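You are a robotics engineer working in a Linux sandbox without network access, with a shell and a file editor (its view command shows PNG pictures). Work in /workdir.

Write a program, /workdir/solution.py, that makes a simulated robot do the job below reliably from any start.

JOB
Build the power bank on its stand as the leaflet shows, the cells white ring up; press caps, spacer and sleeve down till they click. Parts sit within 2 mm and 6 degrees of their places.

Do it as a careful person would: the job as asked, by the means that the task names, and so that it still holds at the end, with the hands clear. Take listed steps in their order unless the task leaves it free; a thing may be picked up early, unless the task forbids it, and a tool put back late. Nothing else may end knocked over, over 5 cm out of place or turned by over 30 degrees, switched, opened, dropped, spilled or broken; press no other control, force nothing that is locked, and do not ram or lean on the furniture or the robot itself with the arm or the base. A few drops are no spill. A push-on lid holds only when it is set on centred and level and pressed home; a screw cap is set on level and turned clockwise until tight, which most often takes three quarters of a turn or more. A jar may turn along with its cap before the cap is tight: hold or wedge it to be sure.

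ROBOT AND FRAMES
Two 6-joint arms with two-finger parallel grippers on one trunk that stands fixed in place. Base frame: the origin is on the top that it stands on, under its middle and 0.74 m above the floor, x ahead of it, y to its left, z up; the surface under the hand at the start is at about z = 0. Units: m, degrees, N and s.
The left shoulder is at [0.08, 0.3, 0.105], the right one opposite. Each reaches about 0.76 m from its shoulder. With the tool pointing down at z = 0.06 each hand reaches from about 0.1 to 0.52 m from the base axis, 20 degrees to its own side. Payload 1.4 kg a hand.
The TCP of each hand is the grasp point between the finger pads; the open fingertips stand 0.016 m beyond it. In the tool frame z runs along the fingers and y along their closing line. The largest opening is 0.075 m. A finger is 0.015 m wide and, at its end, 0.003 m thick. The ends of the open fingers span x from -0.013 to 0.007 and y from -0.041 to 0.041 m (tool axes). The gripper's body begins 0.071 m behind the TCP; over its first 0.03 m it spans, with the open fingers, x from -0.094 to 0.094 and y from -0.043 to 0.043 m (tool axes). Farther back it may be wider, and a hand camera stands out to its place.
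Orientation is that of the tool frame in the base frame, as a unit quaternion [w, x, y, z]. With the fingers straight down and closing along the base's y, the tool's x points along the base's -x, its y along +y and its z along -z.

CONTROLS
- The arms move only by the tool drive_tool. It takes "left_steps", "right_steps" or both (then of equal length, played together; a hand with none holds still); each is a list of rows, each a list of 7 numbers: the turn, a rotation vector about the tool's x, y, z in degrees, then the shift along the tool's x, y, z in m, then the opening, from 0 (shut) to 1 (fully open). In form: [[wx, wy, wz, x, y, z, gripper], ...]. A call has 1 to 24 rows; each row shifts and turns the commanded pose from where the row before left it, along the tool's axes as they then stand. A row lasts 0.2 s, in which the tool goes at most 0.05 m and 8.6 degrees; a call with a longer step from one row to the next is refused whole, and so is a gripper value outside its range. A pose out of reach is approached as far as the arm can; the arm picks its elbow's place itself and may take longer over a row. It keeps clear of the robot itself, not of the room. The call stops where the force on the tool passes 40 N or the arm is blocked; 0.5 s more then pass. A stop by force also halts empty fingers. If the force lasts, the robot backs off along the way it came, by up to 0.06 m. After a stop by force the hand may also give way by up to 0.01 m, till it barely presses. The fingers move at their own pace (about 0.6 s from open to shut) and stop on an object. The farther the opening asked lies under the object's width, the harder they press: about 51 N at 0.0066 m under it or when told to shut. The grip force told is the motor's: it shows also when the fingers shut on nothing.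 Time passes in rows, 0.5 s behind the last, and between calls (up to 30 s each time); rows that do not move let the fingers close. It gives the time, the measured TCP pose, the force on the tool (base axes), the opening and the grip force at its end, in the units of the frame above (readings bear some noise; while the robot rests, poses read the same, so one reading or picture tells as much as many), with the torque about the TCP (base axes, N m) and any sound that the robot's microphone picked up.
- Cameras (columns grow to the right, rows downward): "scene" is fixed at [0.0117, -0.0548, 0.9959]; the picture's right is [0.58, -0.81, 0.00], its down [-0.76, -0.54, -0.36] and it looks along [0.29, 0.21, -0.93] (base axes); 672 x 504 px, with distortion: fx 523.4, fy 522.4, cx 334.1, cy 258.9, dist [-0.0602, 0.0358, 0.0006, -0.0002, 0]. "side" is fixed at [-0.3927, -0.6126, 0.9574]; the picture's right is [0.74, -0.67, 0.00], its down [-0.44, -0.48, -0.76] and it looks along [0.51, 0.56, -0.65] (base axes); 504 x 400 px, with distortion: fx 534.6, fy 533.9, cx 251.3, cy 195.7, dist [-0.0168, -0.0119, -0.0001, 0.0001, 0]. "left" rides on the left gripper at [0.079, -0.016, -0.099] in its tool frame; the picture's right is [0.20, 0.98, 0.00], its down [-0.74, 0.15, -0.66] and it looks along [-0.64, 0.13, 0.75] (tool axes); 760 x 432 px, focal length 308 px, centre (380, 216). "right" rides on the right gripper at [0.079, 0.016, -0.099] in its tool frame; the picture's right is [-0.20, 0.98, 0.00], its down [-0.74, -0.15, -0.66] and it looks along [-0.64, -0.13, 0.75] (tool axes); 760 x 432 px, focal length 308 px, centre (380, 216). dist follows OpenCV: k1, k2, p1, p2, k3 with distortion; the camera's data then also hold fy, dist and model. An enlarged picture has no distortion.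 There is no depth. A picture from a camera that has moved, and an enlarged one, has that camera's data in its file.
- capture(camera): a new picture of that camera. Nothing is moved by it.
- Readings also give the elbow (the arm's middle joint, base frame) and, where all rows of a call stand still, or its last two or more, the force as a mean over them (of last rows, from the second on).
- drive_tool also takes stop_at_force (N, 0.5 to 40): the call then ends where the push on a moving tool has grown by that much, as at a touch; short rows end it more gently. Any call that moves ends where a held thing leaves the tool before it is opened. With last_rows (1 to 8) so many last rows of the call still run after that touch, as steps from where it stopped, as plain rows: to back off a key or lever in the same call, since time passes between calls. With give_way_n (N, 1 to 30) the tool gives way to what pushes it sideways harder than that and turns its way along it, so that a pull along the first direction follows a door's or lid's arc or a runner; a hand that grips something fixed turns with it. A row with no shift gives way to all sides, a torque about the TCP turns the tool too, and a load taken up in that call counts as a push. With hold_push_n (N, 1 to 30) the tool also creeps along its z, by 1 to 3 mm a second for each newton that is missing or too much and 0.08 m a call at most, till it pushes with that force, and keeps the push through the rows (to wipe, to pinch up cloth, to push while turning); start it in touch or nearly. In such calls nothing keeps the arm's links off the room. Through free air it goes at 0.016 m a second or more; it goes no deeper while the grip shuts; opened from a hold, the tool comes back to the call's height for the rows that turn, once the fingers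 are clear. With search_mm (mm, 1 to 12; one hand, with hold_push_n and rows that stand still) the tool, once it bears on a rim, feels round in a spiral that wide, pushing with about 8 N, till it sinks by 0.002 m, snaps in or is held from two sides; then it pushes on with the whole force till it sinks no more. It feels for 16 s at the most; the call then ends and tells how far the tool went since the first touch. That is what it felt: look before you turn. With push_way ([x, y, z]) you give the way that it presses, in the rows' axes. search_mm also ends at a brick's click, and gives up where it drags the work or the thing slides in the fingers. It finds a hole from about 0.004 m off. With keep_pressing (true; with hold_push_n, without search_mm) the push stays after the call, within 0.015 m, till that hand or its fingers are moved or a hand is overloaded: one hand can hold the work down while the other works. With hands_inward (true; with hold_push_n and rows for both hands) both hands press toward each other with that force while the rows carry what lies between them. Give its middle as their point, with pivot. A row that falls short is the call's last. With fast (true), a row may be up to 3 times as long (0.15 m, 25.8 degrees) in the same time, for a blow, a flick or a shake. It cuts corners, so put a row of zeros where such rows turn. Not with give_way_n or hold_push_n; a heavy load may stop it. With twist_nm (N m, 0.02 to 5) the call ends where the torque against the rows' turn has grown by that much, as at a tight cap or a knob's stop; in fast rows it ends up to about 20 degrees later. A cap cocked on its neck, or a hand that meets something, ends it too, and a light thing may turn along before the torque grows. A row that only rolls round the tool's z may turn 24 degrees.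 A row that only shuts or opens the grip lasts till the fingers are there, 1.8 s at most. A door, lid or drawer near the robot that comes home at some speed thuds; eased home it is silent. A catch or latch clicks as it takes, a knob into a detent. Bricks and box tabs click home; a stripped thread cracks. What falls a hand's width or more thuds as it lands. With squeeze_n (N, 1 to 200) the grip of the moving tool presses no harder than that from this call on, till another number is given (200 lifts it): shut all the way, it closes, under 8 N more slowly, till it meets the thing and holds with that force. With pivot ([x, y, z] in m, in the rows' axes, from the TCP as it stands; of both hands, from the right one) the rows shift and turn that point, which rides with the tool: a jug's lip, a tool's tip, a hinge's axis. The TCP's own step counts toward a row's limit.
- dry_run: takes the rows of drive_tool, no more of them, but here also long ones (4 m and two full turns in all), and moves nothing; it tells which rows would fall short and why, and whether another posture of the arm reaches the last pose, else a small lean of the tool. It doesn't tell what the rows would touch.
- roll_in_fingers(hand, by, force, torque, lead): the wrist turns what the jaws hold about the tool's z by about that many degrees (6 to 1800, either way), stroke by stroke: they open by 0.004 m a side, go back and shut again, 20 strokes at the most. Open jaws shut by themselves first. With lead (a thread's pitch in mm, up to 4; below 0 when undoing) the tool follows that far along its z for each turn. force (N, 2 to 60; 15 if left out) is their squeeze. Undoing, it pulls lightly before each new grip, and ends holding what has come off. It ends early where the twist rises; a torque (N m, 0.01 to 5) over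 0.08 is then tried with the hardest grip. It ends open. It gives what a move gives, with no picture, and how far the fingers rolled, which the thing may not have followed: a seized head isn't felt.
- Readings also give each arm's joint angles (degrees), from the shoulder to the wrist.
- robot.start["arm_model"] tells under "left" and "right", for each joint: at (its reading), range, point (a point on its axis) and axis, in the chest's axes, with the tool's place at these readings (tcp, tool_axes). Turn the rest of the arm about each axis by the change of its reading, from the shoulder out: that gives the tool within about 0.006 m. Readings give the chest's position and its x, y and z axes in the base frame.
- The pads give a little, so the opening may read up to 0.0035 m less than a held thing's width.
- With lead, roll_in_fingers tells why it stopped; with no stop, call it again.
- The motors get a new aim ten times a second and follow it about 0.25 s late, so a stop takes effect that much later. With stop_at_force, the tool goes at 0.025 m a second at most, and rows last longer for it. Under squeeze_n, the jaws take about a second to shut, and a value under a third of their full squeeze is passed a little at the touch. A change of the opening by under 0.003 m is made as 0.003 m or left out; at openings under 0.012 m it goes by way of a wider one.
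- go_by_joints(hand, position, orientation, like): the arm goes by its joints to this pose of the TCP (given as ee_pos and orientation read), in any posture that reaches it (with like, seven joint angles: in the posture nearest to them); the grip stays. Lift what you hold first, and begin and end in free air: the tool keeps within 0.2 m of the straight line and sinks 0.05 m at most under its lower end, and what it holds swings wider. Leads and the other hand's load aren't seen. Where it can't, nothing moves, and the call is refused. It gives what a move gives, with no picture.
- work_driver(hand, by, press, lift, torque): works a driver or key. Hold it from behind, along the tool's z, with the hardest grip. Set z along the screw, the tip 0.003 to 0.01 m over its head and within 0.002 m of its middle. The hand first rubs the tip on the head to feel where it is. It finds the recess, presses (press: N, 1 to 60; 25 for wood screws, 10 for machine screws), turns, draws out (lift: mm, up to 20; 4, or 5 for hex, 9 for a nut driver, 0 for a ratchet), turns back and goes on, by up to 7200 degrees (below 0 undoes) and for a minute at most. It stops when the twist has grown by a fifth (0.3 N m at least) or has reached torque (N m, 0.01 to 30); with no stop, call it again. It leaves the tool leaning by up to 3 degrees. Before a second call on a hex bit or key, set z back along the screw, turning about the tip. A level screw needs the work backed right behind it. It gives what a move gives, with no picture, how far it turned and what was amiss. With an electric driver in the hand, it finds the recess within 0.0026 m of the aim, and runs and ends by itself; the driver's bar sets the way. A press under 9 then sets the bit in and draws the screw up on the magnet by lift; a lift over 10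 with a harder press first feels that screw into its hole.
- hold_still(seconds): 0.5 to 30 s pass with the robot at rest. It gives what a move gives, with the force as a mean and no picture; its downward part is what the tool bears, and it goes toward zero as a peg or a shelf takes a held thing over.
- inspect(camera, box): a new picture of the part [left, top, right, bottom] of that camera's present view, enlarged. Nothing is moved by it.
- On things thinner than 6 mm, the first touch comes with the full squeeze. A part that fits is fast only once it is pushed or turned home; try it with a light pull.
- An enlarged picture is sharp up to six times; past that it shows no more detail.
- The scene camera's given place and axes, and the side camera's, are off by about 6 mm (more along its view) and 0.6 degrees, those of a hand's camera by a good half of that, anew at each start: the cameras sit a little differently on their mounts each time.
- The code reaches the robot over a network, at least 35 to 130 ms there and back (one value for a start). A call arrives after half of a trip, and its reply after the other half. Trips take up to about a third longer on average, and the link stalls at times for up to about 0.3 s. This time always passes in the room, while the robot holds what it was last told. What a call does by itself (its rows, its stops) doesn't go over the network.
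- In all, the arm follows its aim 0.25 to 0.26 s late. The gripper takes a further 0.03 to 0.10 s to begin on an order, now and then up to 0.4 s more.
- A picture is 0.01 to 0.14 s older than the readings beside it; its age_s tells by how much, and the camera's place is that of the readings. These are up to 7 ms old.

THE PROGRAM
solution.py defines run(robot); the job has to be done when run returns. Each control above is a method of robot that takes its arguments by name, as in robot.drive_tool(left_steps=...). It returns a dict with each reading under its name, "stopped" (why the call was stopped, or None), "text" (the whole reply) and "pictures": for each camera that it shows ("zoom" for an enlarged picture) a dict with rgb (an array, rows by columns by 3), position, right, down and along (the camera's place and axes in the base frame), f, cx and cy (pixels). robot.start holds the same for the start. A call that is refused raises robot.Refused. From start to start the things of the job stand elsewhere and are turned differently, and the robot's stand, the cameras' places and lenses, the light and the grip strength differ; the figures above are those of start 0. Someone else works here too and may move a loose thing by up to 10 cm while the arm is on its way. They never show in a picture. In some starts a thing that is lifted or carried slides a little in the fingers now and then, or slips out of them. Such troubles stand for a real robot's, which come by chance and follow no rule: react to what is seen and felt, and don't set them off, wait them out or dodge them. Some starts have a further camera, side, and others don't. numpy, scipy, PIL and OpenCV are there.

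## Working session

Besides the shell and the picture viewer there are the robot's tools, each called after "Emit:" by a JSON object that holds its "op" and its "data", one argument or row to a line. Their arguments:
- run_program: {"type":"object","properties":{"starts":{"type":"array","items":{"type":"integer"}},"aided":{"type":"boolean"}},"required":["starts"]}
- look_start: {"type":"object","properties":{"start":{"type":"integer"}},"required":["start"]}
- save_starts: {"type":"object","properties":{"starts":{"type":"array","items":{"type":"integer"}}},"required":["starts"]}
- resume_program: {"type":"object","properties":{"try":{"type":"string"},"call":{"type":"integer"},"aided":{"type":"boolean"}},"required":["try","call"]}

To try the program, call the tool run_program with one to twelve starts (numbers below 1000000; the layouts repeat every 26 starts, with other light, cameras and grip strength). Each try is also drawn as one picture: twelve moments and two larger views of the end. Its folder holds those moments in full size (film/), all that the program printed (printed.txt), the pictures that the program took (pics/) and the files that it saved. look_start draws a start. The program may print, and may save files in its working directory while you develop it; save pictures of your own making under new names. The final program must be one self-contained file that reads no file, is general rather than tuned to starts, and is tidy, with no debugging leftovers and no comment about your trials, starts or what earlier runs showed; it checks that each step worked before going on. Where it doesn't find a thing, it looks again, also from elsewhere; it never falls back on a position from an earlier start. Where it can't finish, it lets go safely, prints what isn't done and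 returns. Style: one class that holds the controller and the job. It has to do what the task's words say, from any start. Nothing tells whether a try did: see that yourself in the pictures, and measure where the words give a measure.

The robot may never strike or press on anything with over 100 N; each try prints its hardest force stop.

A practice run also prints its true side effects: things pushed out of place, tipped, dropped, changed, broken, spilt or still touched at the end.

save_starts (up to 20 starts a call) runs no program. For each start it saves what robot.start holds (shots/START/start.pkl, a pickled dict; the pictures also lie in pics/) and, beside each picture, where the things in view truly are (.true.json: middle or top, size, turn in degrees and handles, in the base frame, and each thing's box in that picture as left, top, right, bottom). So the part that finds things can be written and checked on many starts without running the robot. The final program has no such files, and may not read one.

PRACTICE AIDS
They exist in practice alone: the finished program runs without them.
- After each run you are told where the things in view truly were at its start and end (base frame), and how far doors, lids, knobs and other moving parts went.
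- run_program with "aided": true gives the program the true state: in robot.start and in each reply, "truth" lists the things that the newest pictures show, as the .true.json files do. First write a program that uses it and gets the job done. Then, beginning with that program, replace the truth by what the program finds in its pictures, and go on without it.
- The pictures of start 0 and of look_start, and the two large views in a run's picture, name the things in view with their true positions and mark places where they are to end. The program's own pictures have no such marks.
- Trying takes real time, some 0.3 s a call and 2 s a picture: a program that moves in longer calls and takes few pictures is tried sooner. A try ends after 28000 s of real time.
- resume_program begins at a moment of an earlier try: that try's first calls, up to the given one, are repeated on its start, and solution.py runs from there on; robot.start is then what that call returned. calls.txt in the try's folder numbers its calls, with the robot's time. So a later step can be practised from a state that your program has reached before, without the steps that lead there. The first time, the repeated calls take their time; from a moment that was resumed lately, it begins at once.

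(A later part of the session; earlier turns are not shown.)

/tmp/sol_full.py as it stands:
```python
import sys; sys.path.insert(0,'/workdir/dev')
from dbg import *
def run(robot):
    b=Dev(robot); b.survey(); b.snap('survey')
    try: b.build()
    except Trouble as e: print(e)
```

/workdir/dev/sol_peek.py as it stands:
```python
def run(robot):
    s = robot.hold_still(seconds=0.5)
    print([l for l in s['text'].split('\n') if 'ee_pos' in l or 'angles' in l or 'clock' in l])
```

View /workdir/runs/077_start255/film.png

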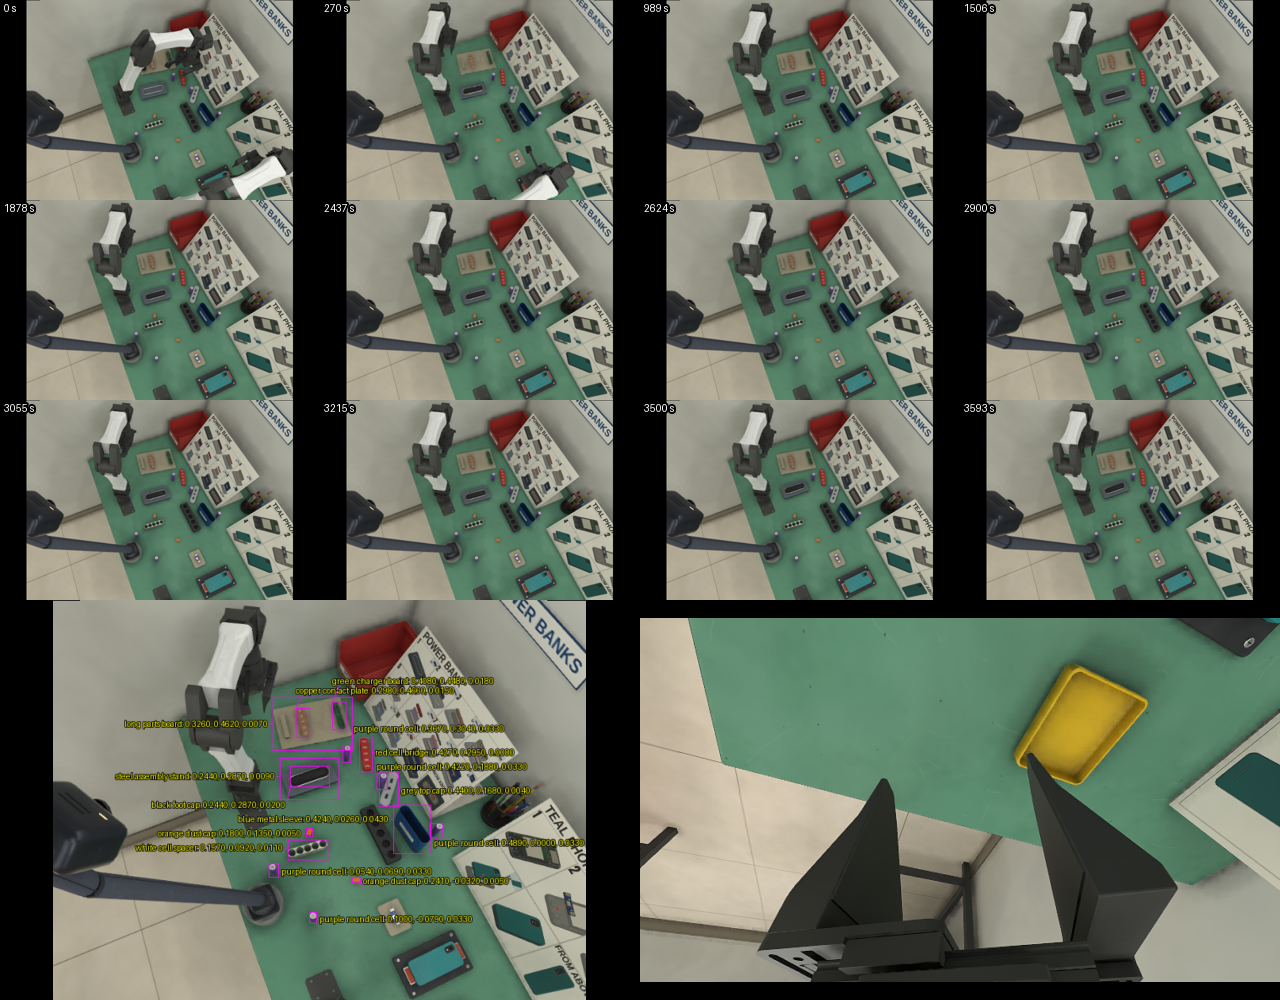

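View /workdir/runs/077_start253/film.png

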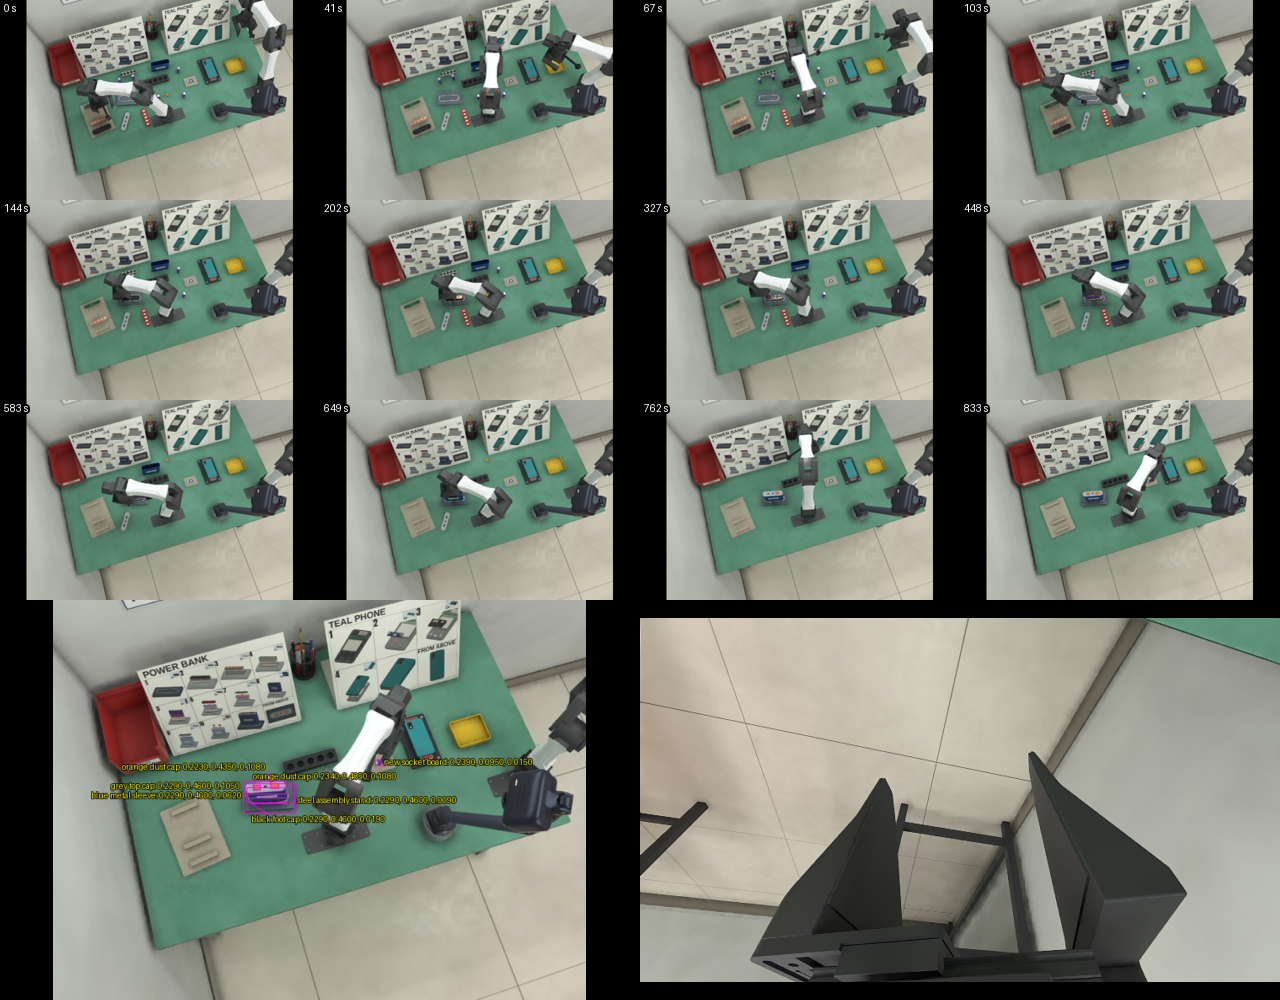

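```bash
cd /workdir && cat dev/make.py; echo ------; cat dev/mk.py 2>/dev/null | head -80; echo ------; diff <(python3 - <<'E'
print(open('/workdir/dev/cand_075.py').read())
E
) dev/sol_peek.py | tail -70; echo -----; awk '{print $1,$2,$4}' runs/077_start255/calls.txt | awk 'BEGIN{p=""}{k=$3; if(k=="inspect"||k=="capture")k="pic"; if(k!=p){printf "%s@%s:%s ",$1,$2,k}; p=k}' | cut -c1-3500
```

```text
"""make.py [out] : concatenates src/ into one file without the logging hook"""
import glob,re,sys,ast
s=''.join(open(f).read() for f in sorted(glob.glob('/workdir/src/*.py')))
s=s.replace("\n    def note(self, *what):\n        pass\n","")
s=re.sub(r"^ *self\.note\(.*\)\n","",s,flags=re.M)
assert 'note(' not in s
ast.parse(s)
open(sys.argv[1] if len(sys.argv)>1 else '/workdir/solution.py','w').write(s)
print(len(s.splitlines()),'lines; longest',max(map(len,s.splitlines())))
------
"""mk.py RUN [from-part] : redo the survey from saved views with the present code, then mock the build"""
from mock import *
def resurvey(run):
    d='/workdir/runs/'+run; b=Dev.load(None,sorted(glob.glob(d+'/state_search*.pkl'),key=os.path.getmtime)[0]); V=b.views; b.search(V)
    for v in V: b.carve(v)
    b.views=None; b.__class__=Mock; b.robot=Fake(b); return b
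def skip(b,upto):
    for p in PARTS.values():
        if p.kind==upto: break
        for t,seat in zip([t for t in b.things if t.kind==p.kind],p.seats): b.restart(t,b.stand,seat,spread(*[.3]*6)); t.seat=seat
if __name__=='__main__':
    for run in sys.argv[2:]:
        LOG('==',run); b=resurvey(run); skip(b,sys.argv[1])
        try: b.fit(*b.fetch(PARTS[sys.argv[1]])) if sys.argv[1]=='sleeve' else b.build()
        except Trouble as e: print(e)
------
<                 self.rise(hand, 0.03)
<         for hand in self.hands:
<             if hand.held:
<                 self.put_down(hand, self.easy_spot(hand) if hand.held.home is None else hand.held.home)
< 
<     def recover(self):
<         """After a trouble: notes the grip that failed, frees the hands, and looks what has changed."""
<         self.failures += [self.attempt] * bool(self.attempt)
<         self.attempt = None
<         self.let_go()
<         self.look_around(LOOKOUTS[0])
< 
<     def wanted(self):
<         """The parts that are still to be fitted, in the leaflet's order."""
<         return [part for part in PARTS.values() if len(self.built(part.kind)) < len(part.seats)]
< 
<     def build(self):
<         calm = True
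<         while self.wanted():
<             part = self.wanted()[0]
<             try:
<                 if not calm:
<                     self.recover()
<                     calm = True
<                 elif not self.fallen_home(part):
<                     self.fit(*self.fetch(part))
<                     self.caution = CAUTION
<             except self.setbacks as trouble:
<                 print(f'{part.kind}: {trouble}')
<                 calm = False
<                 self.troubles[len(self.built())] += 1
<                 if self.troubles.max() >= 16:
<                     raise Trouble(f'the {part.kind} could not be fitted') from trouble
< 
<     def withdraw(self):
<         """Sets down whatever is still held, and folds the arms away from the stand."""
<         for _ in range(3):
<             try:
<                 self.let_go()
<                 for hand in self.hands:
<                     self.park(hand, -45 if self.pose(self.stand)[1, 3] / hand.base[1] > 1.2 else 60)
<                 return
<             except self.setbacks as trouble:
<                 print(f'withdrawing: {trouble}')
< 
<     def report(self):
<         """Prints what isn't done, after a last look whether the closed pack still stands."""
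<         if not all(self.observe(self.overview(), cap, 0.6, (STILL, SHOVE)) for cap in self.built('top cap')):
<             print('The pack is not seen on its stand.')
<         missing = [part.kind for part in self.wanted()]
<         print('Not fitted: ' + ', '.join(missing) + '.' if missing else 'All parts are fitted.')
< 
<     def run(self):
<         try:
<             self.survey()
<             try:
<                 self.build()
<             finally:
<                 self.withdraw()
<         except self.setbacks as trouble:
<             print(f'Giving up: {trouble}.')
<         self.report()
< 
< 
2739,2740c2,3
<     PowerBankBuilder(robot).run()
< 
---
>     s = robot.hold_still(seconds=0.5)
>     print([l for l in s['text'].split('\n') if 'ee_pos' in l or 'angles' in l or 'clock' in l])
-----
1@0.8:go_by_joints 2@3.4:drive_tool 3@3.5:pic 5@4.4:go_by_joints 6@7.0:drive_tool 7@7.1:pic 9@8.2:drive_tool 11@9.4:pic 23@13.4:drive_tool 25@16.1:pic 37@43.4:drive_tool 40@50.2:pic 41@51.7:drive_tool 42@51.8:pic 43@53.8:drive_tool 48@65.0:go_by_joints 49@68.1:drive_tool 50@68.2:pic 62@74.6:drive_tool 63@74.7:pic 65@81.8:drive_tool 67@86.5:pic 69@95.9:drive_tool 71@96.8:pic 72@98.3:drive_tool 73@98.4:pic 74@100.7:drive_tool 79@111.0:pic 81@111.5:dry_run 82@115.7:drive_tool 83@115.8:pic 84@116.1:dry_run 85@119.3:drive_tool 86@119.4:pic 87@119.8:dry_run 88@122.0:drive_tool 89@122.0:pic 90@122.2:dry_run 91@123.2:drive_tool 94@125.8:pic 95@128.5:drive_tool 96@128.6:dry_run 97@130.5:drive_tool 98@130.6:pic 99@131.2:dry_run 101@132.0:drive_tool 102@132.1:dry_run 103@133.9:drive_tool 104@134.1:dry_run 105@137.7:drive_tool 106@137.7:pic 118@143.2:drive_tool 119@143.3:pic 120@144.8:drive_tool 121@144.9:pic 122@147.0:drive_tool 128@160.1:pic 140@166.3:drive_tool 141@166.4:pic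 143@173.9:drive_tool 146@180.1:pic 148@192.2:drive_tool 150@193.7:pic 151@194.8:drive_tool 152@194.8:pic 153@196.9:drive_tool 158@208.9:pic 170@215.2:drive_tool 171@215.3:pic 173@222.5:drive_tool 175@227.5:pic 177@236.3:drive_tool 179@237.3:pic 180@241.2:drive_tool 181@241.3:pic 193@247.9:drive_tool 194@248.0:pic 196@254.9:drive_tool 198@256.8:pic 200@261.8:drive_tool 201@261.9:pic 203@269.7:drive_tool 205@271.7:pic 207@278.9:drive_tool 208@279.0:pic 210@288.3:drive_tool 213@294.7:pic 215@301.9:drive_tool 217@303.4:pic 219@313.5:drive_tool 220@313.6:pic 221@313.9:dry_run 222@315.0:drive_tool 223@315.1:pic 224@315.3:dry_run 225@317.3:drive_tool 226@317.4:dry_run 227@322.7:drive_tool 231@329.1:pic 243@338.0:drive_tool 245@339.0:pic 247@346.1:drive_tool 249@347.5:pic 251@357.6:drive_tool 252@357.7:pic 253@357.9:dry_run 254@359.0:drive_tool 255@359.1:pic 256@359.3:dry_run 257@361.3:drive_tool 258@361.4:dry_run 259@366.7:drive_tool 263@373.1:pic 275@381.2:drive_tool 277@382.0:pic 279@388.6:drive_tool 281@390.1:pic 283@398.2:drive_tool 284@398.3:pic 285@398.6:dry_run 286@399.5:drive_tool 287@399.6:pic 288@399.8:dry_run 289@401.8:drive_tool 290@401.9:dry_run 291@407.2:drive_tool 295@413.6:pic 307@421.1:drive_tool 308@421.1:pic 310@427.7:drive_tool 312@429.4:pic 314@433.5:drive_tool 315@433.6:pic 317@440.8:drive_tool 320@447.0:pic 322@456.5:drive_tool 325@461.8:pic 327@468.5:drive_tool 329@472.4:pic 331@478.3:dry_run 332@483.5:drive_tool 333@483.5:pic 334@483.8:dry_run 335@484.8:drive_tool 336@484.8:pic 337@485.0:dry_run 338@487.2:drive_tool 339@487.3:dry_run 340@492.7:drive_tool 344@499.0:pic 356@504.6:drive_tool 357@504.7:pic 359@511.5:drive_tool 361@515.4:pic 363@519.8:dry_run 364@524.1:drive_tool 365@524.2:pic 366@524.5:dry_run 367@525.8:drive_tool 368@525.9:pic 369@526.1:dry_run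 371@526.9:drive_tool 372@527.0:dry_run 373@528.8:drive_tool 375@532.6:pic 387@539.6:drive_tool 388@539.7:pic 389@541.0:drive_tool 390@541.1:pic 391@543.2:drive_tool 396@554.9:pic 408@560.8:drive_tool 409@560.9:pic 411@567.6:drive_tool 413@571.5:pic 415@577.0:dry_run 416@582.3:drive_tool 417@582.4:pic 418@582.7:dry_run 419@583.6:drive_tool 420@583.7:pic 421@583.9:dry_run 422@586.0:drive_tool 423@586.1:dry_run 424@591.5:drive_tool 428@597.9:pic 440@603.7:drive_tool 441@603.8:pic 443@610.7:drive_tool 445@614.6:pic 447@626.4:drive_tool 449@627.5:pic 450@628.8:drive_tool 451@628.9:pic 452@630.9:drive_tool 457@642.8:pic 469@651.1:drive_tool 471@652.8:pic 473@659.7:drive_tool 475@663.4:pic 477@673.4:drive_tool
```

```bash
cd /workdir && cat src/f_job.py; cat src/c_shapes.py
```

```text
# ---------------------------------------------------------------- the job

DOWN = turn(EY, np.pi)
FLIPS = np.array([np.eye(4), turn(EZ, np.pi)])
TIP = 16 * MM


def resting(kind, axis, degrees):
    """The pose of a part that lies on the table, turned over about the axis, with its middle over the origin."""
    over = turn(axis, degrees * DEG)
    corners = apply(over, MODELS[kind].corners)
    return shift(*-(corners.min(0) + corners.max(0))[:2] / 2, -corners[:, 2].min()) @ over


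def grips(width, tips, along=(0,), leans=range(-30, 41, 10), bite=0.0, spin=0, roll=0, cost=0):
    """Grips on a part that rests rolled about its length: how wide it is there, the fingertips' heights and
    their places along it (mm). The fingers close across the part turned by spin, and lean about a point that
    is a bite behind their tips (degrees)."""
    return [Record(pose=flat(x * MM, 0, (z + max(bite, 4 * abs(np.sin(lean * DEG)))) * MM, spin * DEG)
                   @ turn(EY, -lean * DEG) @ DOWN @ shift(z=bite * MM - TIP),
                   width=width * MM, roll=roll, cost=cost + abs(x) / 10)
            for z in tips for x in along for lean in leans]


def part(kind, seats=(), lead=0, sink=0, fitting=(), carrying=(), turning=(), squeeze=0, guides=(), pushed=False,
         taps=(), waits=0.0, tumbles=(), twins=(0, 180)):
    """A part's data, lengths in mm. Seats: x and z on the stand. Lead: how high over its seat it first meets
    its place. Sink: how far it then goes in by the shoulder alone. Its grips serve for fitting it, only for
    carrying it, or only for turning it over between the hands. Guides: the parts that show its place.
    Pushed: it is pressed home while held. Taps: x, z and the gap at which the fingertips press it home.
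    Waits: the height at which it is laid out. Tumbles: the turns after which it also lies still."""
    shape, holds = MODELS[kind], [*fitting, *carrying, *turning]
    middle = shift(z=shape.bodies[0][0][:, 2].mean())
    return Record(kind=kind, seats=[shift(x * MM, 0, z * MM) for x, z in seats], lead=lead * MM, sink=sink * MM,
                  grips=np.array([inv(resting(kind, EX, hold.roll)) @ hold.pose for hold in holds]),
                  widths=np.array([hold.width for hold in holds]), costs=np.array([hold.cost for hold in holds]),
                  fitting=slice(len(fitting)), upright=slice(len(fitting) + len(carrying)), squeeze=squeeze,
                  guides=guides, pushed=pushed, taps=np.multiply(taps, MM), snaps=pushed or bool(taps),
                  waits=shift(z=waits * MM), thin=shape.high[2] < 0.02,
                  rests=[np.eye(4)] + [resting(kind, *tumble) for tumble in tumbles],
                  twins=[middle @ turn(EX, a * DEG) @ inv(middle) for a in twins])


def overturned(width, tips, thickness, along=(0, -32, 32)):
    """The grips on a long part that lies upside down or on its side."""
    return grips(width, [tips], along, roll=180) + grips(thickness, [width - 12], along[:1], roll=90, cost=2)


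ALONG = (0, -32, 32)
PARTS = {p.kind: p for p in (
    part('stand', twins=[0]),
    part('holder', twins=[0]),
    part('foot cap', [(0, 14)], 4.5, 1.5, grips(29.4, [2.6], ALONG), [], overturned(29.4, 3, 9.8),
         20, ('stand',), taps=[(x, 5, 0) for x in (0, 15, -15)], waits=13, tumbles=[(EX, 180)]),
    part('plate', [(0, 19)], 7.5, 1, grips(21.4, [-0.6], ALONG), [], overturned(21.4, 0, 3),
         15, ('stand',), waits=13, tumbles=[(EX, 180)]),
    part('spacer', [(0, 21)], 4, 2, grips(22.2, [10]) + grips(22.2, [17], cost=3),
         grips(22.2, [10], ALONG[1:]) + grips(22.2, [17], ALONG[1:], cost=3),
         grips(22.2, [10], ALONG, roll=180) + grips(22, [10], (-10.5, 10.5), roll=90),
         30, ('stand',), True, [(x, 22, 8) for x in (10.5, -10.5)], tumbles=[(EX, 90)], twins=(0, 90, 180, 270)),
    part('cell', [(x, 22) for x in ROW], 21, 6, grips(18.4, [50], leans=range(-40, 41, 10), bite=6),
         grips(18.4, [50], leans=[*range(-100, -49, 10), *range(50, 101, 10)], bite=6),
         grips(18.4, [50], leans=range(-105, 106, 15), bite=6, roll=180),
         25, ('spacer', 'stand', 'cell'), tumbles=[(EY, 90)]),
    part('bridge', [(0, 79.5)], 7.5, 6, grips(25.4, [3.5], ALONG), [], overturned(25.4, 3, 10.3),
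         25, ('spacer', 'stand', 'cell'), waits=2.5),
    part('board', [(0, 89.8)], 4.7, 2, grips(18.5, [-1.7], ALONG) + grips(6.6, [3.5], PORTS, cost=2), [],
         overturned(18.5, 5, 2.5), 15, ('bridge', 'stand'), waits=13, tumbles=[(EX, 125), (EX, 180)]),
    part('sleeve', [(0, 19)], 71, 6, grips(29.4, [60, 46, 33]) + grips(29.4, [25], leans=(0, 10), cost=1),
         grips(29.4, [60], ALONG[1:]), [],
         30, ('bridge', 'stand', 'board'), True, tumbles=[(EX, 90)]),
    part('top cap', [(0, 101.5)], 4, 2, grips(29.4, [3.8], ALONG), grips(29.4, [1.5], ALONG), overturned(29.4, 1, 7),
         20, ('sleeve', 'stand'), taps=[(x, 7, 14) for x in (0, 15, -15)], tumbles=[(EX, 180)]),
    part('dust cap', [(x, 103.5) for x in PORTS], 5, 4, grips(12, [5]),
         grips(12, [3]) + grips(20, [4], leans=range(-60, 61, 10), spin=90, cost=1), grips(6, [5.6], roll=180),
         15, ('top cap', 'sleeve'), taps=[(x, 9, 0) for x in (0, 1, -1)], tumbles=[(EX, 59), (EX, 90), (EX, 180)]))}

# Where there is no room for a straight grip, the fingers come askew, and the part gives way as they close.
SKEW_ANGLES = np.array([*itertools.product((0, -15, 15), (0, -18, 18)), (-30, 0), (30, 0)])
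SKEWS = np.array([shift(z=TIP) @ turn(EX, a) @ turn(EZ, b) @ shift(z=-TIP) for a, b in SKEW_ANGLES * DEG])
SKEW_COSTS = np.abs(SKEW_ANGLES).sum(1) / 3
MEETINGS = np.array([flat(x, y, 0.19, yaw * DEG) @ turn(EY, -lean * DEG) @ DOWN @ turn(EZ, roll * DEG)
                     for x in (0.23, 0.29) for y in (-0.05, 0.05) for yaw in range(-90, 91, 30)
                     for lean in (40, 65, 90) for roll in range(-90, 91, 30)])
PASSING = 30
LOOKALIKES = (('spacer', 'top cap'), ('foot cap', 'holder', 'fingers'))
PEEKS = np.array([turn(EZ, yaw * DEG) @ turn(EY, lean * DEG) @ DOWN @ shift(*back) for yaw in range(0, 360, 20)
                  for lean in (-30, -15, 0, 15, 30) for back in ((0.015, 0, -0.09), (0.03, 0, -0.13))])
SEARCH_ORDER = ['stand', 'plate', 'sleeve', 'top cap', 'bridge', 'board', 'spacer', 'holder', 'foot cap',
                *['dust cap'] * 2, *['cell'] * 5]

# The sleeve is too wide to be gripped as it lies. One finger dips into an open end, under the upper wall,
# and tips it up about its far edge till the wall is in line with the fingers and can be pinched.
ENDS = np.array([np.eye(4), shift(z=86 * MM) @ turn(EY, np.pi)])
RIM, FAR_EDGE, BITE = shift(0, 14.1 * MM, 86 * MM), shift(y=-14.7 * MM), 20 * MM
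DIPS = np.array([28, 35, 42]) * DEG
PINCHES = np.array([shift(x * MM, 0, -BITE) @ turn(EY, lean * DEG) @ DOWN @ flip @ shift(z=-TIP)
                    for x in (-22, 0, 22) for lean in range(-45, 46, 15) for flip in FLIPS])


def hooking(dip, share):
    """In the lying sleeve's axes: where a pinch is counted from, when that share of the tipping is done."""
    tipped = FAR_EDGE @ turn(EX, -share * dip) @ inv(FAR_EDGE)
    return tipped @ RIM @ turn(EX, (share - 1) * dip) @ shift(y=(1 - share) * BITE * np.tan(dip) / 2)


BEFORE, HOOKED, TIPPED = (np.array([hooking(dip, share) @ shift(z=back) @ PINCHES for dip in DIPS])
                          for share, back in ((0, BITE + 14 * MM), (0, 0), (1, 0)))
HOOK_COSTS = np.array([[-6], [-4], [4]]) + (PINCHES[:, 0, 3] / 0.025) ** 2

SIGNS = {'left': np.array([-1, 1, 1, 1, 1, -1]), 'right': np.array([1, 1, 1, 1, -1, 1])}
STIFFNESS = np.array([80, 80, 80, 10, 10, 10])  # N m per radian
FRICTION = np.array([0.4, 1.0, 0.75, 0.55, 0.45, 0.35]) * DEG
SCATTER = np.array([0.1, 0.2, 0.27, 0.15, 0.08, 0.13]) * DEG
BACK = np.array([1.3, 1.5, 1.8, 1.5, 1.3, 1.5]) * DEG
OFFSETS = np.array([1.6, 0.8, 1.0, 3, 2, 3.5]) * DEG
WANDER = np.diag(np.r_[OFFSETS / 4, np.zeros(6)] ** 2)
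DRIFT = np.array([0.15, 0.35, 0.2, 0.2, 0.15, 0.15]) * DEG
PLAY, TOUCH, CAUTION = 0.1 * DEG, 6.5, 4 * MM
SHOULDER_ONLY = np.eye(6)[1]
STILL, SLIP = np.zeros((6, 6)), spread(4, 0.1, 4, 0.5, 7, 0.3)
SHOVE = spread(6, 6, 0.1, 0.1, 0.1, 3)
SURVEYS = (((0, 0), (45, 0)), ((20, 0), (60, 90)), ((35, 90), (0, 90), (0, -90)))
# How far the left and the right arm swing outward, and how the wrists are rolled to see what is beside the bases.
LOOKOUTS = ((60, 60, 0), (50, 50, -90), (-45, 60, 0), (60, -45, 0), (0, 0, 0), (80, 80, 90), (-80, 30, 0), (30, -80, 0))


def symmetries(kind, X):
    """The turns about its own axis after which a thing at pose X looks the same and can be gripped."""
    if kind == 'cell':
        level = np.arctan2(X[2, 1], X[2, 0])
        return np.array([turn(EZ, level + a * DEG) for a in range(0, 360, 15 if abs(X[2, 2]) > 0.7 else 180)])
    return FLIPS[:1] if kind == 'sleeve' and X[2, 2] < 0.7 else FLIPS


def laid(part, X):
    """The poses in which a part lies still on the table, at the place and in the direction that it has at pose X."""
    shape = MODELS[part.kind]
    long = np.argmax(shape.high - shape.low)
    place, heading = apply(X, shape.middle)[:2], np.arctan2(*X[1::-1, long])
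    return [flat(*place, 0, heading - np.arctan2(*rest[1::-1, long])) @ flip @ rest
            for rest in part.rests for flip in FLIPS[:1 + (abs(rest[2, 2]) < 0.9)]]


def depth_of(X, shape, grip):
    """How far the fingertips reach down beside a thing at pose X."""
    tool = X @ grip
    return apply(X, shape.corners)[:, 2].max() - apply(tool, EZ * TIP)[2] + 5 * MM * np.sin(tilt_of(tool @ DOWN))


def upward(X):
    """The steepest way along which the fingers of a tool at pose X can be drawn off what lies between them."""
    return unit(EZ - X[:3, 1] * X[2, 1])


def tip_height(X, width):
    """The height of the lower fingertip (with a negative width, of the upper one), for arrays of tool poses."""
    return X[..., 2, 3] + TIP * X[..., 2, 2] - np.abs(X[..., 2, 1]) * width / 2 - np.abs(X[..., 2, 0]) * 4 * MM


def touching(X):
    """The tool pose X, shifted till the lowest part of its closed fingertips is at the origin."""
    corners = apply(X, [(6 * MM, 0, TIP), (-5 * MM, 0, TIP)])
    return frame(p=-corners[corners[:, 2] < corners[:, 2].min() + MM].mean(0)) @ X


RAKES = np.array([shift(z=2.5 * MM) @ touching(turn(EZ, yaw * DEG) @ turn(EY, lean * DEG) @ turn(EX, roll * DEG) @ DOWN)
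                  for yaw in range(0, 360, 15) for lean in range(-30, 31, 15) for roll in range(-48, 49, 12)])
CLOSED_FINGERS = np.array([(x, y * (2.5 + 0.2 * up), 16 - up)
                           for up in range(0, 33, 4) for x in (7, -5 - up) for y in (-1, 1)]) * MM


def lever(shape):
    """How far from its middle a part's fit is felt."""
    return min(1.8 * (shape.high[0] - shape.high[1]), 0.048)


def sideways(miss, shape):
    """How far a miss puts the worse end of a part aside."""
    return np.hypot(miss[0], abs(miss[1]) + lever(shape) * abs(miss[5]))


def excess(amount, scale):
    return (np.maximum(amount, 0) / scale) ** 2


def eased(count):
    return (1 - np.cos(np.arange(1, count + 1) * np.pi / count)) / 2


def best_turns(rates, miss):
    """The joint turns, the shoulder's left out, that promise the least miss when their own scatter is counted."""
    options = []
    for chosen in itertools.product((0, 1), (0,), (0, 1), (0, 1), (0, 1), (0, 1)):
        A = rates * chosen
        turns = -np.linalg.solve(A.T @ A + 20 * np.eye(6), A.T @ miss)
        if any(chosen):
            options.append((np.sum((miss + A @ turns) ** 2) + 0.4 * np.sum((A * SCATTER) ** 2), turns * chosen))
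    return min(options, key=lambda option: option[0])[1]


def level_spread(X, *sigma):
    """A spread along the base's axes, carried into those of the pose X."""
    A = adjoint(frame(X[:3, :3].T))
    return A @ spread(*sigma) @ A.T


def finger_spread(X, cov):
    """A spread about the fingertips along the tool's axes, carried into those of a thing held at pose X."""
    A = adjoint(inv(X) @ shift(z=TIP - 4 * MM))
    return A @ cov @ A.T


# ---------------------------------------------------------------- the parts

def model(bodies, loops=(), plain=False):
    """A thing as convex bodies and level loops on the first of them. Each comes with the colour
    weights under which its inside is brighter than its surroundings (None: its outline is unused).
    The bodies of a plain thing don't show against each other."""
    corners = np.vstack([points for points, _ in bodies])
    rounding = (corners.max(0)[:2].sum() - corners[:, :2].sum(1).max()) / (2 - np.sqrt(2))
    return Record(bodies=bodies, loops=loops, plain=plain, bounds=[planes(points) for points, _ in bodies],
                  corners=corners[ConvexHull(corners).vertices], low=corners.min(0), high=corners.max(0),
                  middle=(corners.min(0) + corners.max(0)) / 2, rounding=rounding)


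def jaws(width):
    """Both fingers and the gripper's body in the tool's axes."""
    tip = [(5.8, 0, 16), (-4.6, 0, 16), (7, 1.7, 15.4), (6.8, 2.73, 15), (-4.6, 2, 15.4),
           (5, 0, -3), (-21.3, 0, -3), (6.8, 5.9, -3), (-19, 4, -3)]
    root = [(7.5, 0, -2), (-21, 0, -2), (7.5, 6.5, -2), (-21, 6.5, -2), (-55, 0, -32),
            (7.5, 0, -57), (-95, 0, -45), (-95, 30, -45), (7.5, 31, -45), (7.5, 31, -57)]
    return model([((np.array(points) * MM + EY * (width / 2 + 0.18 * MM)) * [1, side, 1], weights)
                  for points, weights in ((tip, DARK), (root, None)) for side in (1, -1)] +
                 [(slab(104, 90, 1, -80, -56, x=-43, steps=1), None)])


def board(port_weights):
    return model([(slab(101.8, 18.5, 5.8, 0, 1.6), (-1, 0.7, -0.2))] +
                 [(slab(14.2, 6.6, 0.3, 1.6, 10.2, 0, x, steps=1), port_weights) for x in PORTS],
                 [(disc(1.85, 1.6, x), (1, -0.6, 0)) for x in PINS] +
                 [(rounded(12.6, 5, 0.1, 10.2, x, steps=1), DARK) for x in PORTS])


DARK, LIGHT = (-0.25, -0.45, -0.3), (0.7, -0.1, 0.4)
ROW = np.arange(-2, 3) * 21.0
PINS, PORTS = (-47.0, 47.0), (-26.0, 26.0)
MODELS = {
    'stand': model([(slab(150.1, 80.1, 5.4, 13.4, 13.8), (-0.1, -0.9, 1))],
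                   [(rounded(121, 37.4, 16.4, 17), (0.5, 0.5, 0)),
                    (rounded(114.8, 30.8, 13.1, 16.5), (-0.5, -0.5, 0))]),
    'holder': model([(slab(167.4, 43, 3, 0, 16), DARK)],
                    [(disc(11, 16, x, steps=8, phase=0.5), DARK) for x in ROW * 32 / 21]),
    'foot cap': model([(np.vstack([slab(113.4, 29.4, 12.6, 0, 4.5, 0.6), slab(109.6, 26, 11, 5, 9.8, 0.3)]),
                        (-0.4, -0.4, -0.2))]),
    'plate': model([(slab(105.2, 21.4, 8.8, 0, 1.2), (1, -0.6, -0.4))] +
                   [(np.vstack([disc(5.8, 1.2, x), disc(5.2, 3, x)]), (-0.9, 0.1, 0.8)) for x in ROW]),
    'spacer': model([(slab(106.2, 22.2, 8.9, 0, 22, 0.25, steps=3), LIGHT)],
                    [(disc(9.8, 22, x, steps=12, phase=0.5), DARK) for x in ROW]),
    'cell': model([(np.vstack([disc(8.7, 0), disc(9.2, 0.5), disc(9.2, 63.4), disc(8.9, 63.8)]), (0.5, -1, 0.6)),
                   (np.vstack([disc(4.1, 64), disc(4.1, 65)]), None)], [(disc(7.33, 64.2), (0, 1, 0))]),
    'bridge': model([(slab(109.6, 25.4, 10.7, 0, 10.3, 1), (1, -1, 0))],
                    [(rounded(6.2, 12.2, 1, 10.4, x), (0, 0.5, 0.5)) for x in ROW]),
    'board': board(None),
    'sleeve': model([(slab(113.4, 29.4, 12.6, 0, 86), (-0.4, -0.6, 1))] +
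                    [(slab(60.4, 0.1, 0.01, 35.7, 54, y=y, steps=1), (0.6, 0, -0.6)) for y in (-14.65, 14.65)],
                    [(rounded(111, 27, 11.4, z), (0.3, 0, -1)) for z in (0, 86)]),
    'top cap': model([(slab(113.4, 29.4, 12.6, 3.2, 7, 0.45), (1, -0.6, 0.2)), (slab(109.6, 26, 11, 0, 3.2), None)],
                     [(rounded(15.4, 7.4, 0.1, z, x, steps=1), DARK) for x in PORTS for z in (0, 7)] +
                     [(disc(4.5, 7.5), DARK), (rounded(109.6, 26, 11, 0), LIGHT)]),
    'dust cap': model([(slab(20, 12, 2.6, 5, 9, 0.4), (1, -0.4, -0.6)), (slab(13.7, 6, 0.5, 0, 5), (1, -0.4, -0.6))],
                      plain=True),
}
FALLEN_MODELS = {**MODELS, 'board': board(LIGHT)}  # the walls of the ports are only bright when they face up
CARD_HEIGHT, RIB = 5 * MM, model([(slab(82, 12, 0.1, 5, 13, steps=1), None)])
```

```bash
cd /workdir && cat dev/sol_full.py; echo -----; cat dev/dbg.py; echo -----; cat dev/mock.py; echo -----; cat dev/ed.py; echo ----; cat dev/sol_drop.py; cat dev/lg.sh
```

```text
import sys; sys.path.insert(0,'/workdir/dev')
from dbg import *
class Full(Dev):
    def build(s): s.snap('survey'); super().build()
def run(robot):
    Full(robot).run()
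-----
from lib import *
import lib,os
U=np.array([MM]*3+[DEG]*3)
class Counter:
    def __init__(s,robot,n=0): s._r=robot; s.n=n; s.start=robot.start; s.Refused=robot.Refused; s.last=robot.start; s.truth={}
    def __getattr__(s,k):
        f=getattr(s._r,k)
        def g(**kw):
            s.n+=1; r=f(**kw)
            if r.get('truth'): s.seen=r['truth']
            if 'text' in r and k not in('inspect','capture'):
                t=[l for l in r['text'].split('\n') if not l.startswith(('left_','right_','chest','clock','truth','stops so far')) and 'allow a turn' not in l]
                if any(t): LOG('   TEXT',' | '.join(t)[:300])
            return r
        return g
_log=[None]
def LOG(*a):
    if _log[0] is None: _log[0]=open('log.txt','w')
    print(*a,file=_log[0],flush=True)
def f2(a,n=2): return '['+' '.join(f'{x:.{n}f}' for x in np.ravel(a))+']'
def pack(v): return Record(**{**{k:x for k,x in v.__dict__.items() if k not in('tints','coarse')},'image':cv2.imencode('.jpg',np.clip(v.image*.8,0,255).astype(np.uint8),[1,97,cv2.IMWRITE_JPEG_SAMPLING_FACTOR,cv2.IMWRITE_JPEG_SAMPLING_FACTOR_444])[1]})
class Dev(PowerBankBuilder):
    keep=True
    def __init__(s,robot):
        super().__init__(Counter(robot)); s.obs=[]
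    def note(s,what,*a):
        n=s.robot.n
        if what in('observe','fingers','adopt'):
            view,thing,Z,fit,good=a
            LOG(n,what,thing.kind,getattr(view.camera,'name','kept'),'f%d'%view.f,'OK' if good else 'NO',*(['None'] if fit is None else ['m%.2f s%.2f'%(fit.match,fit.share),f2(offset(Z,fit.pose)/U,1)]))
            if s.keep and view.image.shape[0]<1000:
                if not hasattr(view,'id'):
                    view.id=len(glob.glob('view*.jpg')); cv2.imwrite('view%03d.jpg'%view.id,np.clip(view.image[...,::-1]*.8,0,255).astype(np.uint8),[1,96])
                with open('obs.pkl','ab') as f: pickle.dump(dict(n=n,id=view.id,f=view.f,centre=view.centre,kind=thing.kind,Z=Z,fit=fit,good=good,held=any(thing.parent is h for h in s.hands),built=getattr(thing,'seat',None) is not None,
                    blockers=[(Y,next((k for k in MODELS if MODELS[k] is m),None) or m.bodies[0][0][0,1]*2-.00036,g) for Y,m,g in (s.blockers(view,thing,Z) if what!='fingers' else [])]),f)
        elif what=='closeup':
            if s.keep:
                s.views=[pack(v) for v in a[1]+a[2]+a[3]]; s.extra=(s.things.index(a[0]) if False else [t is a[0] for t in s.things].index(True),a[4],s.true(a[0])); s.snap('close%d'%n); s.views=None
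        elif what=='route': LOG(n,'route',a[0].name,'%.1f'%(a[1]*1e3),f2(np.array(a[2])[:,:3]/DEG,0))
        elif what=='plan':
            l=a[0]; g=s.pose(l.thing)@l.turn@l.grip@l.skew; LOG(n,'PLAN',l.thing.kind,f2(s.pose(l.thing)[:3,3]*1e3,0),'tilt %.0f'%(tilt_of(s.pose(l.thing))/DEG),l.hand.name,'w%.0f'%(l.width*1e3),'skew',f2(rotvec(l.skew[:3,:3])[::2]/DEG,0),'tip',f2(apply(l.grip,EZ*TIP)*1e3,0),'lean %.0f roll %.0f cost %.1f'%(np.arcsin(-g[2,0])/DEG,np.arcsin(g[2,1])/DEG,l.cost),'seat %.0f/%d'%(l.seat[0,3]*1e3,l.seat[0,0]) if l.seat is not None else 'aside')
        elif what=='misfit': LOG(n,what,a[0].kind,f2(a[1]/U,1),'F',f2([s.push(h) for h in s.hands if h.held],1))
        elif what=='done': s.tell(a[0].kind); s.snap('%s%d'%(a[0].kind.replace(' ',''),len(s.built(a[0].kind))))
        else: LOG(n,what,*[x.kind if hasattr(x,'kind') else f2(x/U) if np.shape(x)==(6,) else f2(x*1e3,0) if np.shape(x)==(3,) else '%.2f'%(x*1e3) if isinstance(x,float) else x for x in a])
    def follow(s,hand,goals,scatter=2.,**o):
        r0=hand.read
        try: super().follow(hand,goals,scatter,**o)
        finally: LOG(s.robot.n,'   mv',hand.name[0],len(goals),'t%.0f'%s.reading['clock'],'d',f2((goals[-1]-r0)/DEG,1),'miss',f2((hand.read-goals[-1])/DEG),'F',f2(s.reading[hand.name+'_contact_force'],1))
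    def send(s,hand,aims,**o):
        r0,a0=hand.read,hand.aim
        try: super().send(hand,aims,**o)
        finally:
            if s.keep:
                with open('moves.pkl','ab') as f: pickle.dump(dict(n=s.robot.n,hand=hand.name,r0=r0,a0=a0,aims=np.array(aims),r1=hand.read,held=hand.held and hand.held.kind,F=s.reading[hand.name+'_contact_force'],T=s.reading[hand.name+'_torque'],who=[sys._getframe(k).f_code.co_name for k in (1,2,3,4)],stop=s.reading['stopped'],sag=hand.sag,fr=hand.friction,t=s.reading['clock']),f)
    def search(s,views):
        if not isinstance(s.robot,Record):
            s.views=[pack(v) for v in views]
            s.snap('search%d'%s.robot.n); s.views=None
        return super().search(views)
    def true(s,t):
        T=[u for u in getattr(s.robot,'seen',None) or [] if KIND.get(u['name'])==t.kind]
        if not T or t.pose is None: return None
        c=apply(s.pose(t),t.shape.middle); u=min(T,key=lambda u:np.linalg.norm(c-u['centre']))
        LOG('   TRUTH',t.kind,f2(np.array(u['centre'])*1e3,0),'z',u['foot_top_z'],'yaw',u['yaw'],'tilt',u.get('tilt'),'| est',f2(c*1e3,0),'yaw %.0f tilt %.0f'%(yaw_of(s.pose(t))/DEG,tilt_of(s.pose(t))/DEG)); return u
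    def identify(s,t,*a):
        r=super().identify(t,*a); LOG(s.robot.n,'IDENT',r); s.true(t); return r
    def tell(s,*kinds):
        T=getattr(s.robot,'seen',None)
        if not T: return
        st=[t for t in T if 'stand' in t['name']]
        if st: s.tstand=st[0]
        S=inv(flat(*s.tstand['centre'][:2],0,s.tstand['yaw']*DEG))
        for t in T:
            c=apply(S,t['centre'])
            if KIND.get(t['name']) in kinds and np.linalg.norm(c[:2])<.07: LOG('   TRUE',KIND[t['name']],f2(c*1e3,1),t['foot_top_z'],'yaw',(t['yaw']-s.tstand['yaw']+90)%180-90,'tilt',t.get('tilt'))
    def snap(s,tag):
        r=s.robot; s.robot=None; sb=s.__dict__.pop('setbacks',None); s.n=r.n; fl=s.field; s.field=None; rd=s.reading; s.reading={k:v for k,v in rd.items() if k!='pictures'}
        pickle.dump(s.__dict__,open(f'state_{tag}.pkl','wb')); s.robot=r; s.setbacks=sb; s.field=fl; s.reading=rd; LOG('SNAP',tag,r.n)
    @classmethod
    def load(c,robot,path):
        s=c.__new__(c); s.__dict__=pickle.load(open(path,'rb')); s.robot=Counter(robot,s.n) if robot else Record(n=0)
        s.setbacks=(Trouble,np.linalg.LinAlgError)+((robot.Refused,) if robot else ())
        for t in s.things:
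            t.shape=MODELS[t.kind]; t.part=PARTS[t.kind]
            if not hasattr(t,'seat'): t.seat=np.eye(4) if t.kind=='stand' else None if not t.built else min((x@F for x in t.part.seats for F in FLIPS),key=lambda X:np.abs(X-t.pose).sum())
        if not any(t.kind=='holder' for t in s.things): s.things.insert(7,s.new_node('holder',None,None,np.eye(6),shape=MODELS['holder'],part=PARTS['holder'],seat=None,last=None))
        s.__dict__.setdefault('ribs',[]); s.__dict__.setdefault('bins',np.zeros(COLUMNS.shape[:2],bool)); s.__dict__.setdefault('clicked',False); s.__dict__.setdefault('troubles',np.zeros(16,int)); s.__dict__.setdefault('caution',.004); s.__dict__.setdefault('failures',[]); s.__dict__.setdefault('attempt',None); s.__dict__.setdefault('cards',np.zeros(COLUMNS.shape[:2],bool))
        for t in s.things: t.__dict__.setdefault('last',None); t.__dict__.setdefault('tried',[]); t.__dict__.setdefault('strayed',False)
        for h in s.hands:
            h.__dict__.setdefault('anchored',True)
            if not hasattr(h,'lag_cov'): h.lag_cov=np.tile(np.diag([0.3 * DEG, 0.15 * DEG]) ** 2, (6, 1, 1))
        for v in getattr(s,'views',None) or []: v.image=cv2.imdecode(v.image,1).astype(np.float32)/.8
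        if not robot: s.keep=False
        elif 'left_joint angles' in robot.start:
            old=s.reading; s.reading=robot.start
            d=max(np.abs(s.joints(h.name)-h.read).max()/DEG+100*abs(s.width(h)-old[h.name+'_width'])*5 for h in s.hands); LOG('LOAD diff %.2f'%d)
            assert d<2,'replay diverged %.1f'%d
            s.take_reading(robot.start)
        else: s.reading=dict(s.reading)
        return s

class Dropper(Dev):
    """opens the fingers somewhere on a carry"""
    chance=0.; rng=np.random.default_rng()
    def send(s,hand,aims,**o):
        who=[sys._getframe(k).f_code.co_name for k in (1,2,3,4) ]
        if hand.held and s.chance and ('rise' in who or 'travel' in who) and s.rng.random()<(s.chance*.25 if 'rise' in who else s.chance):
            k=s.rng.integers(min(3,len(aims)-1),len(aims)); rows=[]; keep=hand.opening; s.chance=0
            X=forward(hand.base,np.array([hand.aim]+list(aims[:k+2])))
            for j,(A,B) in enumerate(zip(X,X[1:])):
                d=offset(A,B); rows.append([*(d[3:]/DEG).tolist(),*d[:3].tolist(),(keep if j<k-1 else s.width(hand)+.005)/.075])
            for f in range(0,len(rows),24): s.take_reading(s.robot.drive_tool(**{hand.name+'_steps':rows[f:f+24]}))
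            hand.aim=aims[:k+2][-1]; hand.opening=s.width(hand); LOG(s.robot.n,'INJECT',who[2:],k,len(aims),s.reading['text'].count('thud'))
            s.lose(hand); raise Trouble('injected drop')
        return super().send(hand,aims,**o)
    only=None
    def loose(s,part): return [s.only] if s.only is not None else super().loose(part)

class Camp(Dev):
    """full build in which the fingers open by chance on a carry"""
    p=.3; where=None; rng=np.random.default_rng(); last_drop=None
    def take(s,hand,thing,*a):
        super().take(hand,thing,*a)
        p=s.p*(.5 if thing.kind=='cell' else 1)*(.3 if s.last_drop is thing else 1)
        s.where=s.rng.choice(['rise','travel','align'],p=[.2,.55,.25]) if s.rng.random()<p else None
    def send(s,hand,aims,**o):
        who=[sys._getframe(k).f_code.co_name for k in (1,2,3,4)]
        if hand.held and s.where in who and (s.where!='rise' or 'pick' in who):
            k=s.rng.integers(min(3,len(aims)-1),len(aims)); rows=[]; keep=hand.opening; s.where=None; s.last_drop=hand.held
            X=forward(hand.base,np.array([hand.aim]+list(aims[:k+2])))
            for j,(A,B) in enumerate(zip(X,X[1:])):
                d=offset(A,B); rows.append([*(d[3:]/DEG).tolist(),*d[:3].tolist(),(keep if j<k-1 else s.width(hand)+.004)/.075])
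            for f in range(0,len(rows),24):
                s.take_reading(s.robot.drive_tool(**{hand.name+'_steps':rows[f:f+24]}))
                if s.reading['stopped']: break
            hand.aim=aims[:k+2][-1]
            if s.reading['stopped']: hand.aim,hand.anchored=hand.read,False
            hand.opening=s.width(hand); LOG(s.robot.n,'INJECT',hand.held.kind,who[2:],k,len(aims))
            s.reading=dict(s.reading,text='left the tool'); s.lose(hand); raise Trouble('injected drop')
        return super().send(hand,aims,**o)
    def build(s):
        s.snap('survey'); s.troubles+=6; super().build()
-----
from ana import *
import dbg
dbg._log[0]=open('/tmp/mock.log','w')
import inspect
exec(inspect.getsource(inverse).replace('def inverse','def inverse2').replace('0.98','0.9999'))
class Fake:
    Refused=KeyError
    def __init__(s,b):
        s.b=b; s.n=0; s.r=dict(b.reading); s.cmd={h.name:forward(h.base,h.aim) for h in b.hands}; s.q={h.name:h.read.copy() for h in b.hands}
    def dry_run(s,**kw): return dict(text='')
    def go_by_joints(s,**kw): return dict(s.r,text='')
    def drive_tool(s,**kw):
        s.n+=1
        for h in BASES:
            rows=kw.get(h+'_steps',[]); assert len(rows)<=24
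            for r in rows:
                assert np.linalg.norm(r[:3])<=8.6 and np.linalg.norm(r[3:6])<=.05 and 0<=r[6]<=1,r
                s.cmd[h]=nudge(s.cmd[h],np.r_[r[3:6],np.array(r[:3])*DEG]); c=inverse2(BASES[h],s.cmd[h])
                if not slack(c)>-1.5*DEG: LOG('OUT OF REACH',f2(c/DEG)); s.r['text']='out of reach'; s.cmd[h]=forward(BASES[h],s.q[h]); return dict(s.r)
                s.q[h]=np.clip(s.q[h],c-FRICTION,c+FRICTION); s.r['clock']+=.2
                s.r[h+'_width']=r[6]*.075 if r[6] else getattr(s.b,'expected',0)
            q=s.q[h]/DEG*SIGNS[h]+[0,0,90,0,90,0]; s.r[h+'_joint angles']=list(np.insert(q,2,0).round(1))
        s.r['text']=''; s.r['stopped']=None; return dict(s.r)
class Mock(Dev):
    def photograph(s,camera,things=()): s.robot.n+=1; return Record(camera=camera)
    def read_label(s,v,t): pass
    def study_fingers(s,h): pass
    def press(s,hand): s.clicked=True
    def observe(s,view,thing,least=.6,moves=None): s.expect(view.camera,thing,s.relative(view.camera,thing)[0],.2,.2,.2,.2,.2,.2); return True
    def carve(s,v): pass
    def seek(s,v,t): pass
    def read_ends(s,v,t): return False
    def count_parts(s,v): pass
    def close_on(s,hand,thing,w,*a): s.expected=w; return super().close_on(hand,thing,w,*a)
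    def snap(s,t): pass
def mock(path):
    b=Mock.load(None,path); b.robot=Fake(b); return b
-----
def sub(f,a,b):
    import glob
    f=glob.glob('/workdir/src/'+f+'*.py')[0]
    s=open(f).read(); assert s.count(a)==1,(f,a[:60],s.count(a)); open(f,'w').write(s.replace(a,b))
def between(f,a,z,b):
    """replace from the start of a up to (not including) z"""
    import glob
    f=glob.glob('/workdir/src/'+f+'*.py')[0]
    s=open(f).read(); assert s.count(a)==1,(f,a[:60],s.count(a)); i=s.index(a); j=s.index(z,i+1) if z else len(s); open(f,'w').write(s[:i]+b+s[j:])
----
import sys; sys.path.insert(0,'/workdir/dev')
from dbg import *
KINDS=["dust cap","plate","board","dust cap","foot cap","cell"]
def run(robot):
    b=Dropper(robot); b.survey(); b.snap('survey')
    for kind in KINDS:
        part=PARTS[kind]; t=None
        try:
            things=[t for t in b.found(kind) if not hasattr(t,'done')]
            leg=min((b.plan(t) for t in things),key=lambda l:l.cost); b.note('plan',leg); t=leg.thing; t.done=1
            b.pick(leg)
            b.chance=1
            X=b.pose(b.stand)@leg.seat@shift(y=.065,z=.1) if leg.seat is not None else shift(z=.1)@b.resting_spot(leg.hand)[0]
            b.travel(leg.hand,b.posture(leg.hand,X@inv(t.pose)))
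        except (Trouble,robot.Refused) as e: LOG('TROUBLE',e)
        b.chance=0
        for attempt in range(3):
            try:
                b.recover()
                if t is None or t.pose is None: continue
                b.only=t
                hand,seat=b.fetch(part)
                b.regard(hand,b.pose(b.stand)@seat@shift(z=.06),(0.065,-0.065)); b.true(t)
                LOG('FETCHED',kind); print('fetched',kind,attempt)
                b.put_down(hand,b.resting_spot(hand)[0]); b.true(t)
                break
            except (Trouble,robot.Refused) as e: LOG('TROUBLE2',e); print(kind,e)
        try: b.let_go()
        except (Trouble,robot.Refused) as e: LOG('TROUBLE3',e)
        for t in b.things:
            if t.last is not None: t.last=None; t.pose=shift(z=-1) if t.pose is None else t.pose; t.done=1
#!/bin/bash
# lg.sh run [from] [to] : condensed log
awk -v a=${2:-0} -v b=${3:-99999} '{if($1+0>0)n=$1} n>=a&&n<=b' runs/$1/log.txt | grep -vE " (kept|scene) f|TEXT stops so far: [0-9]*, the hardest at [0-9]* N$" | grep -vE "${X:-   mv|allow a|route|observe|lowered|adopt|fingers}" | cut -c1-${W:-130}
```

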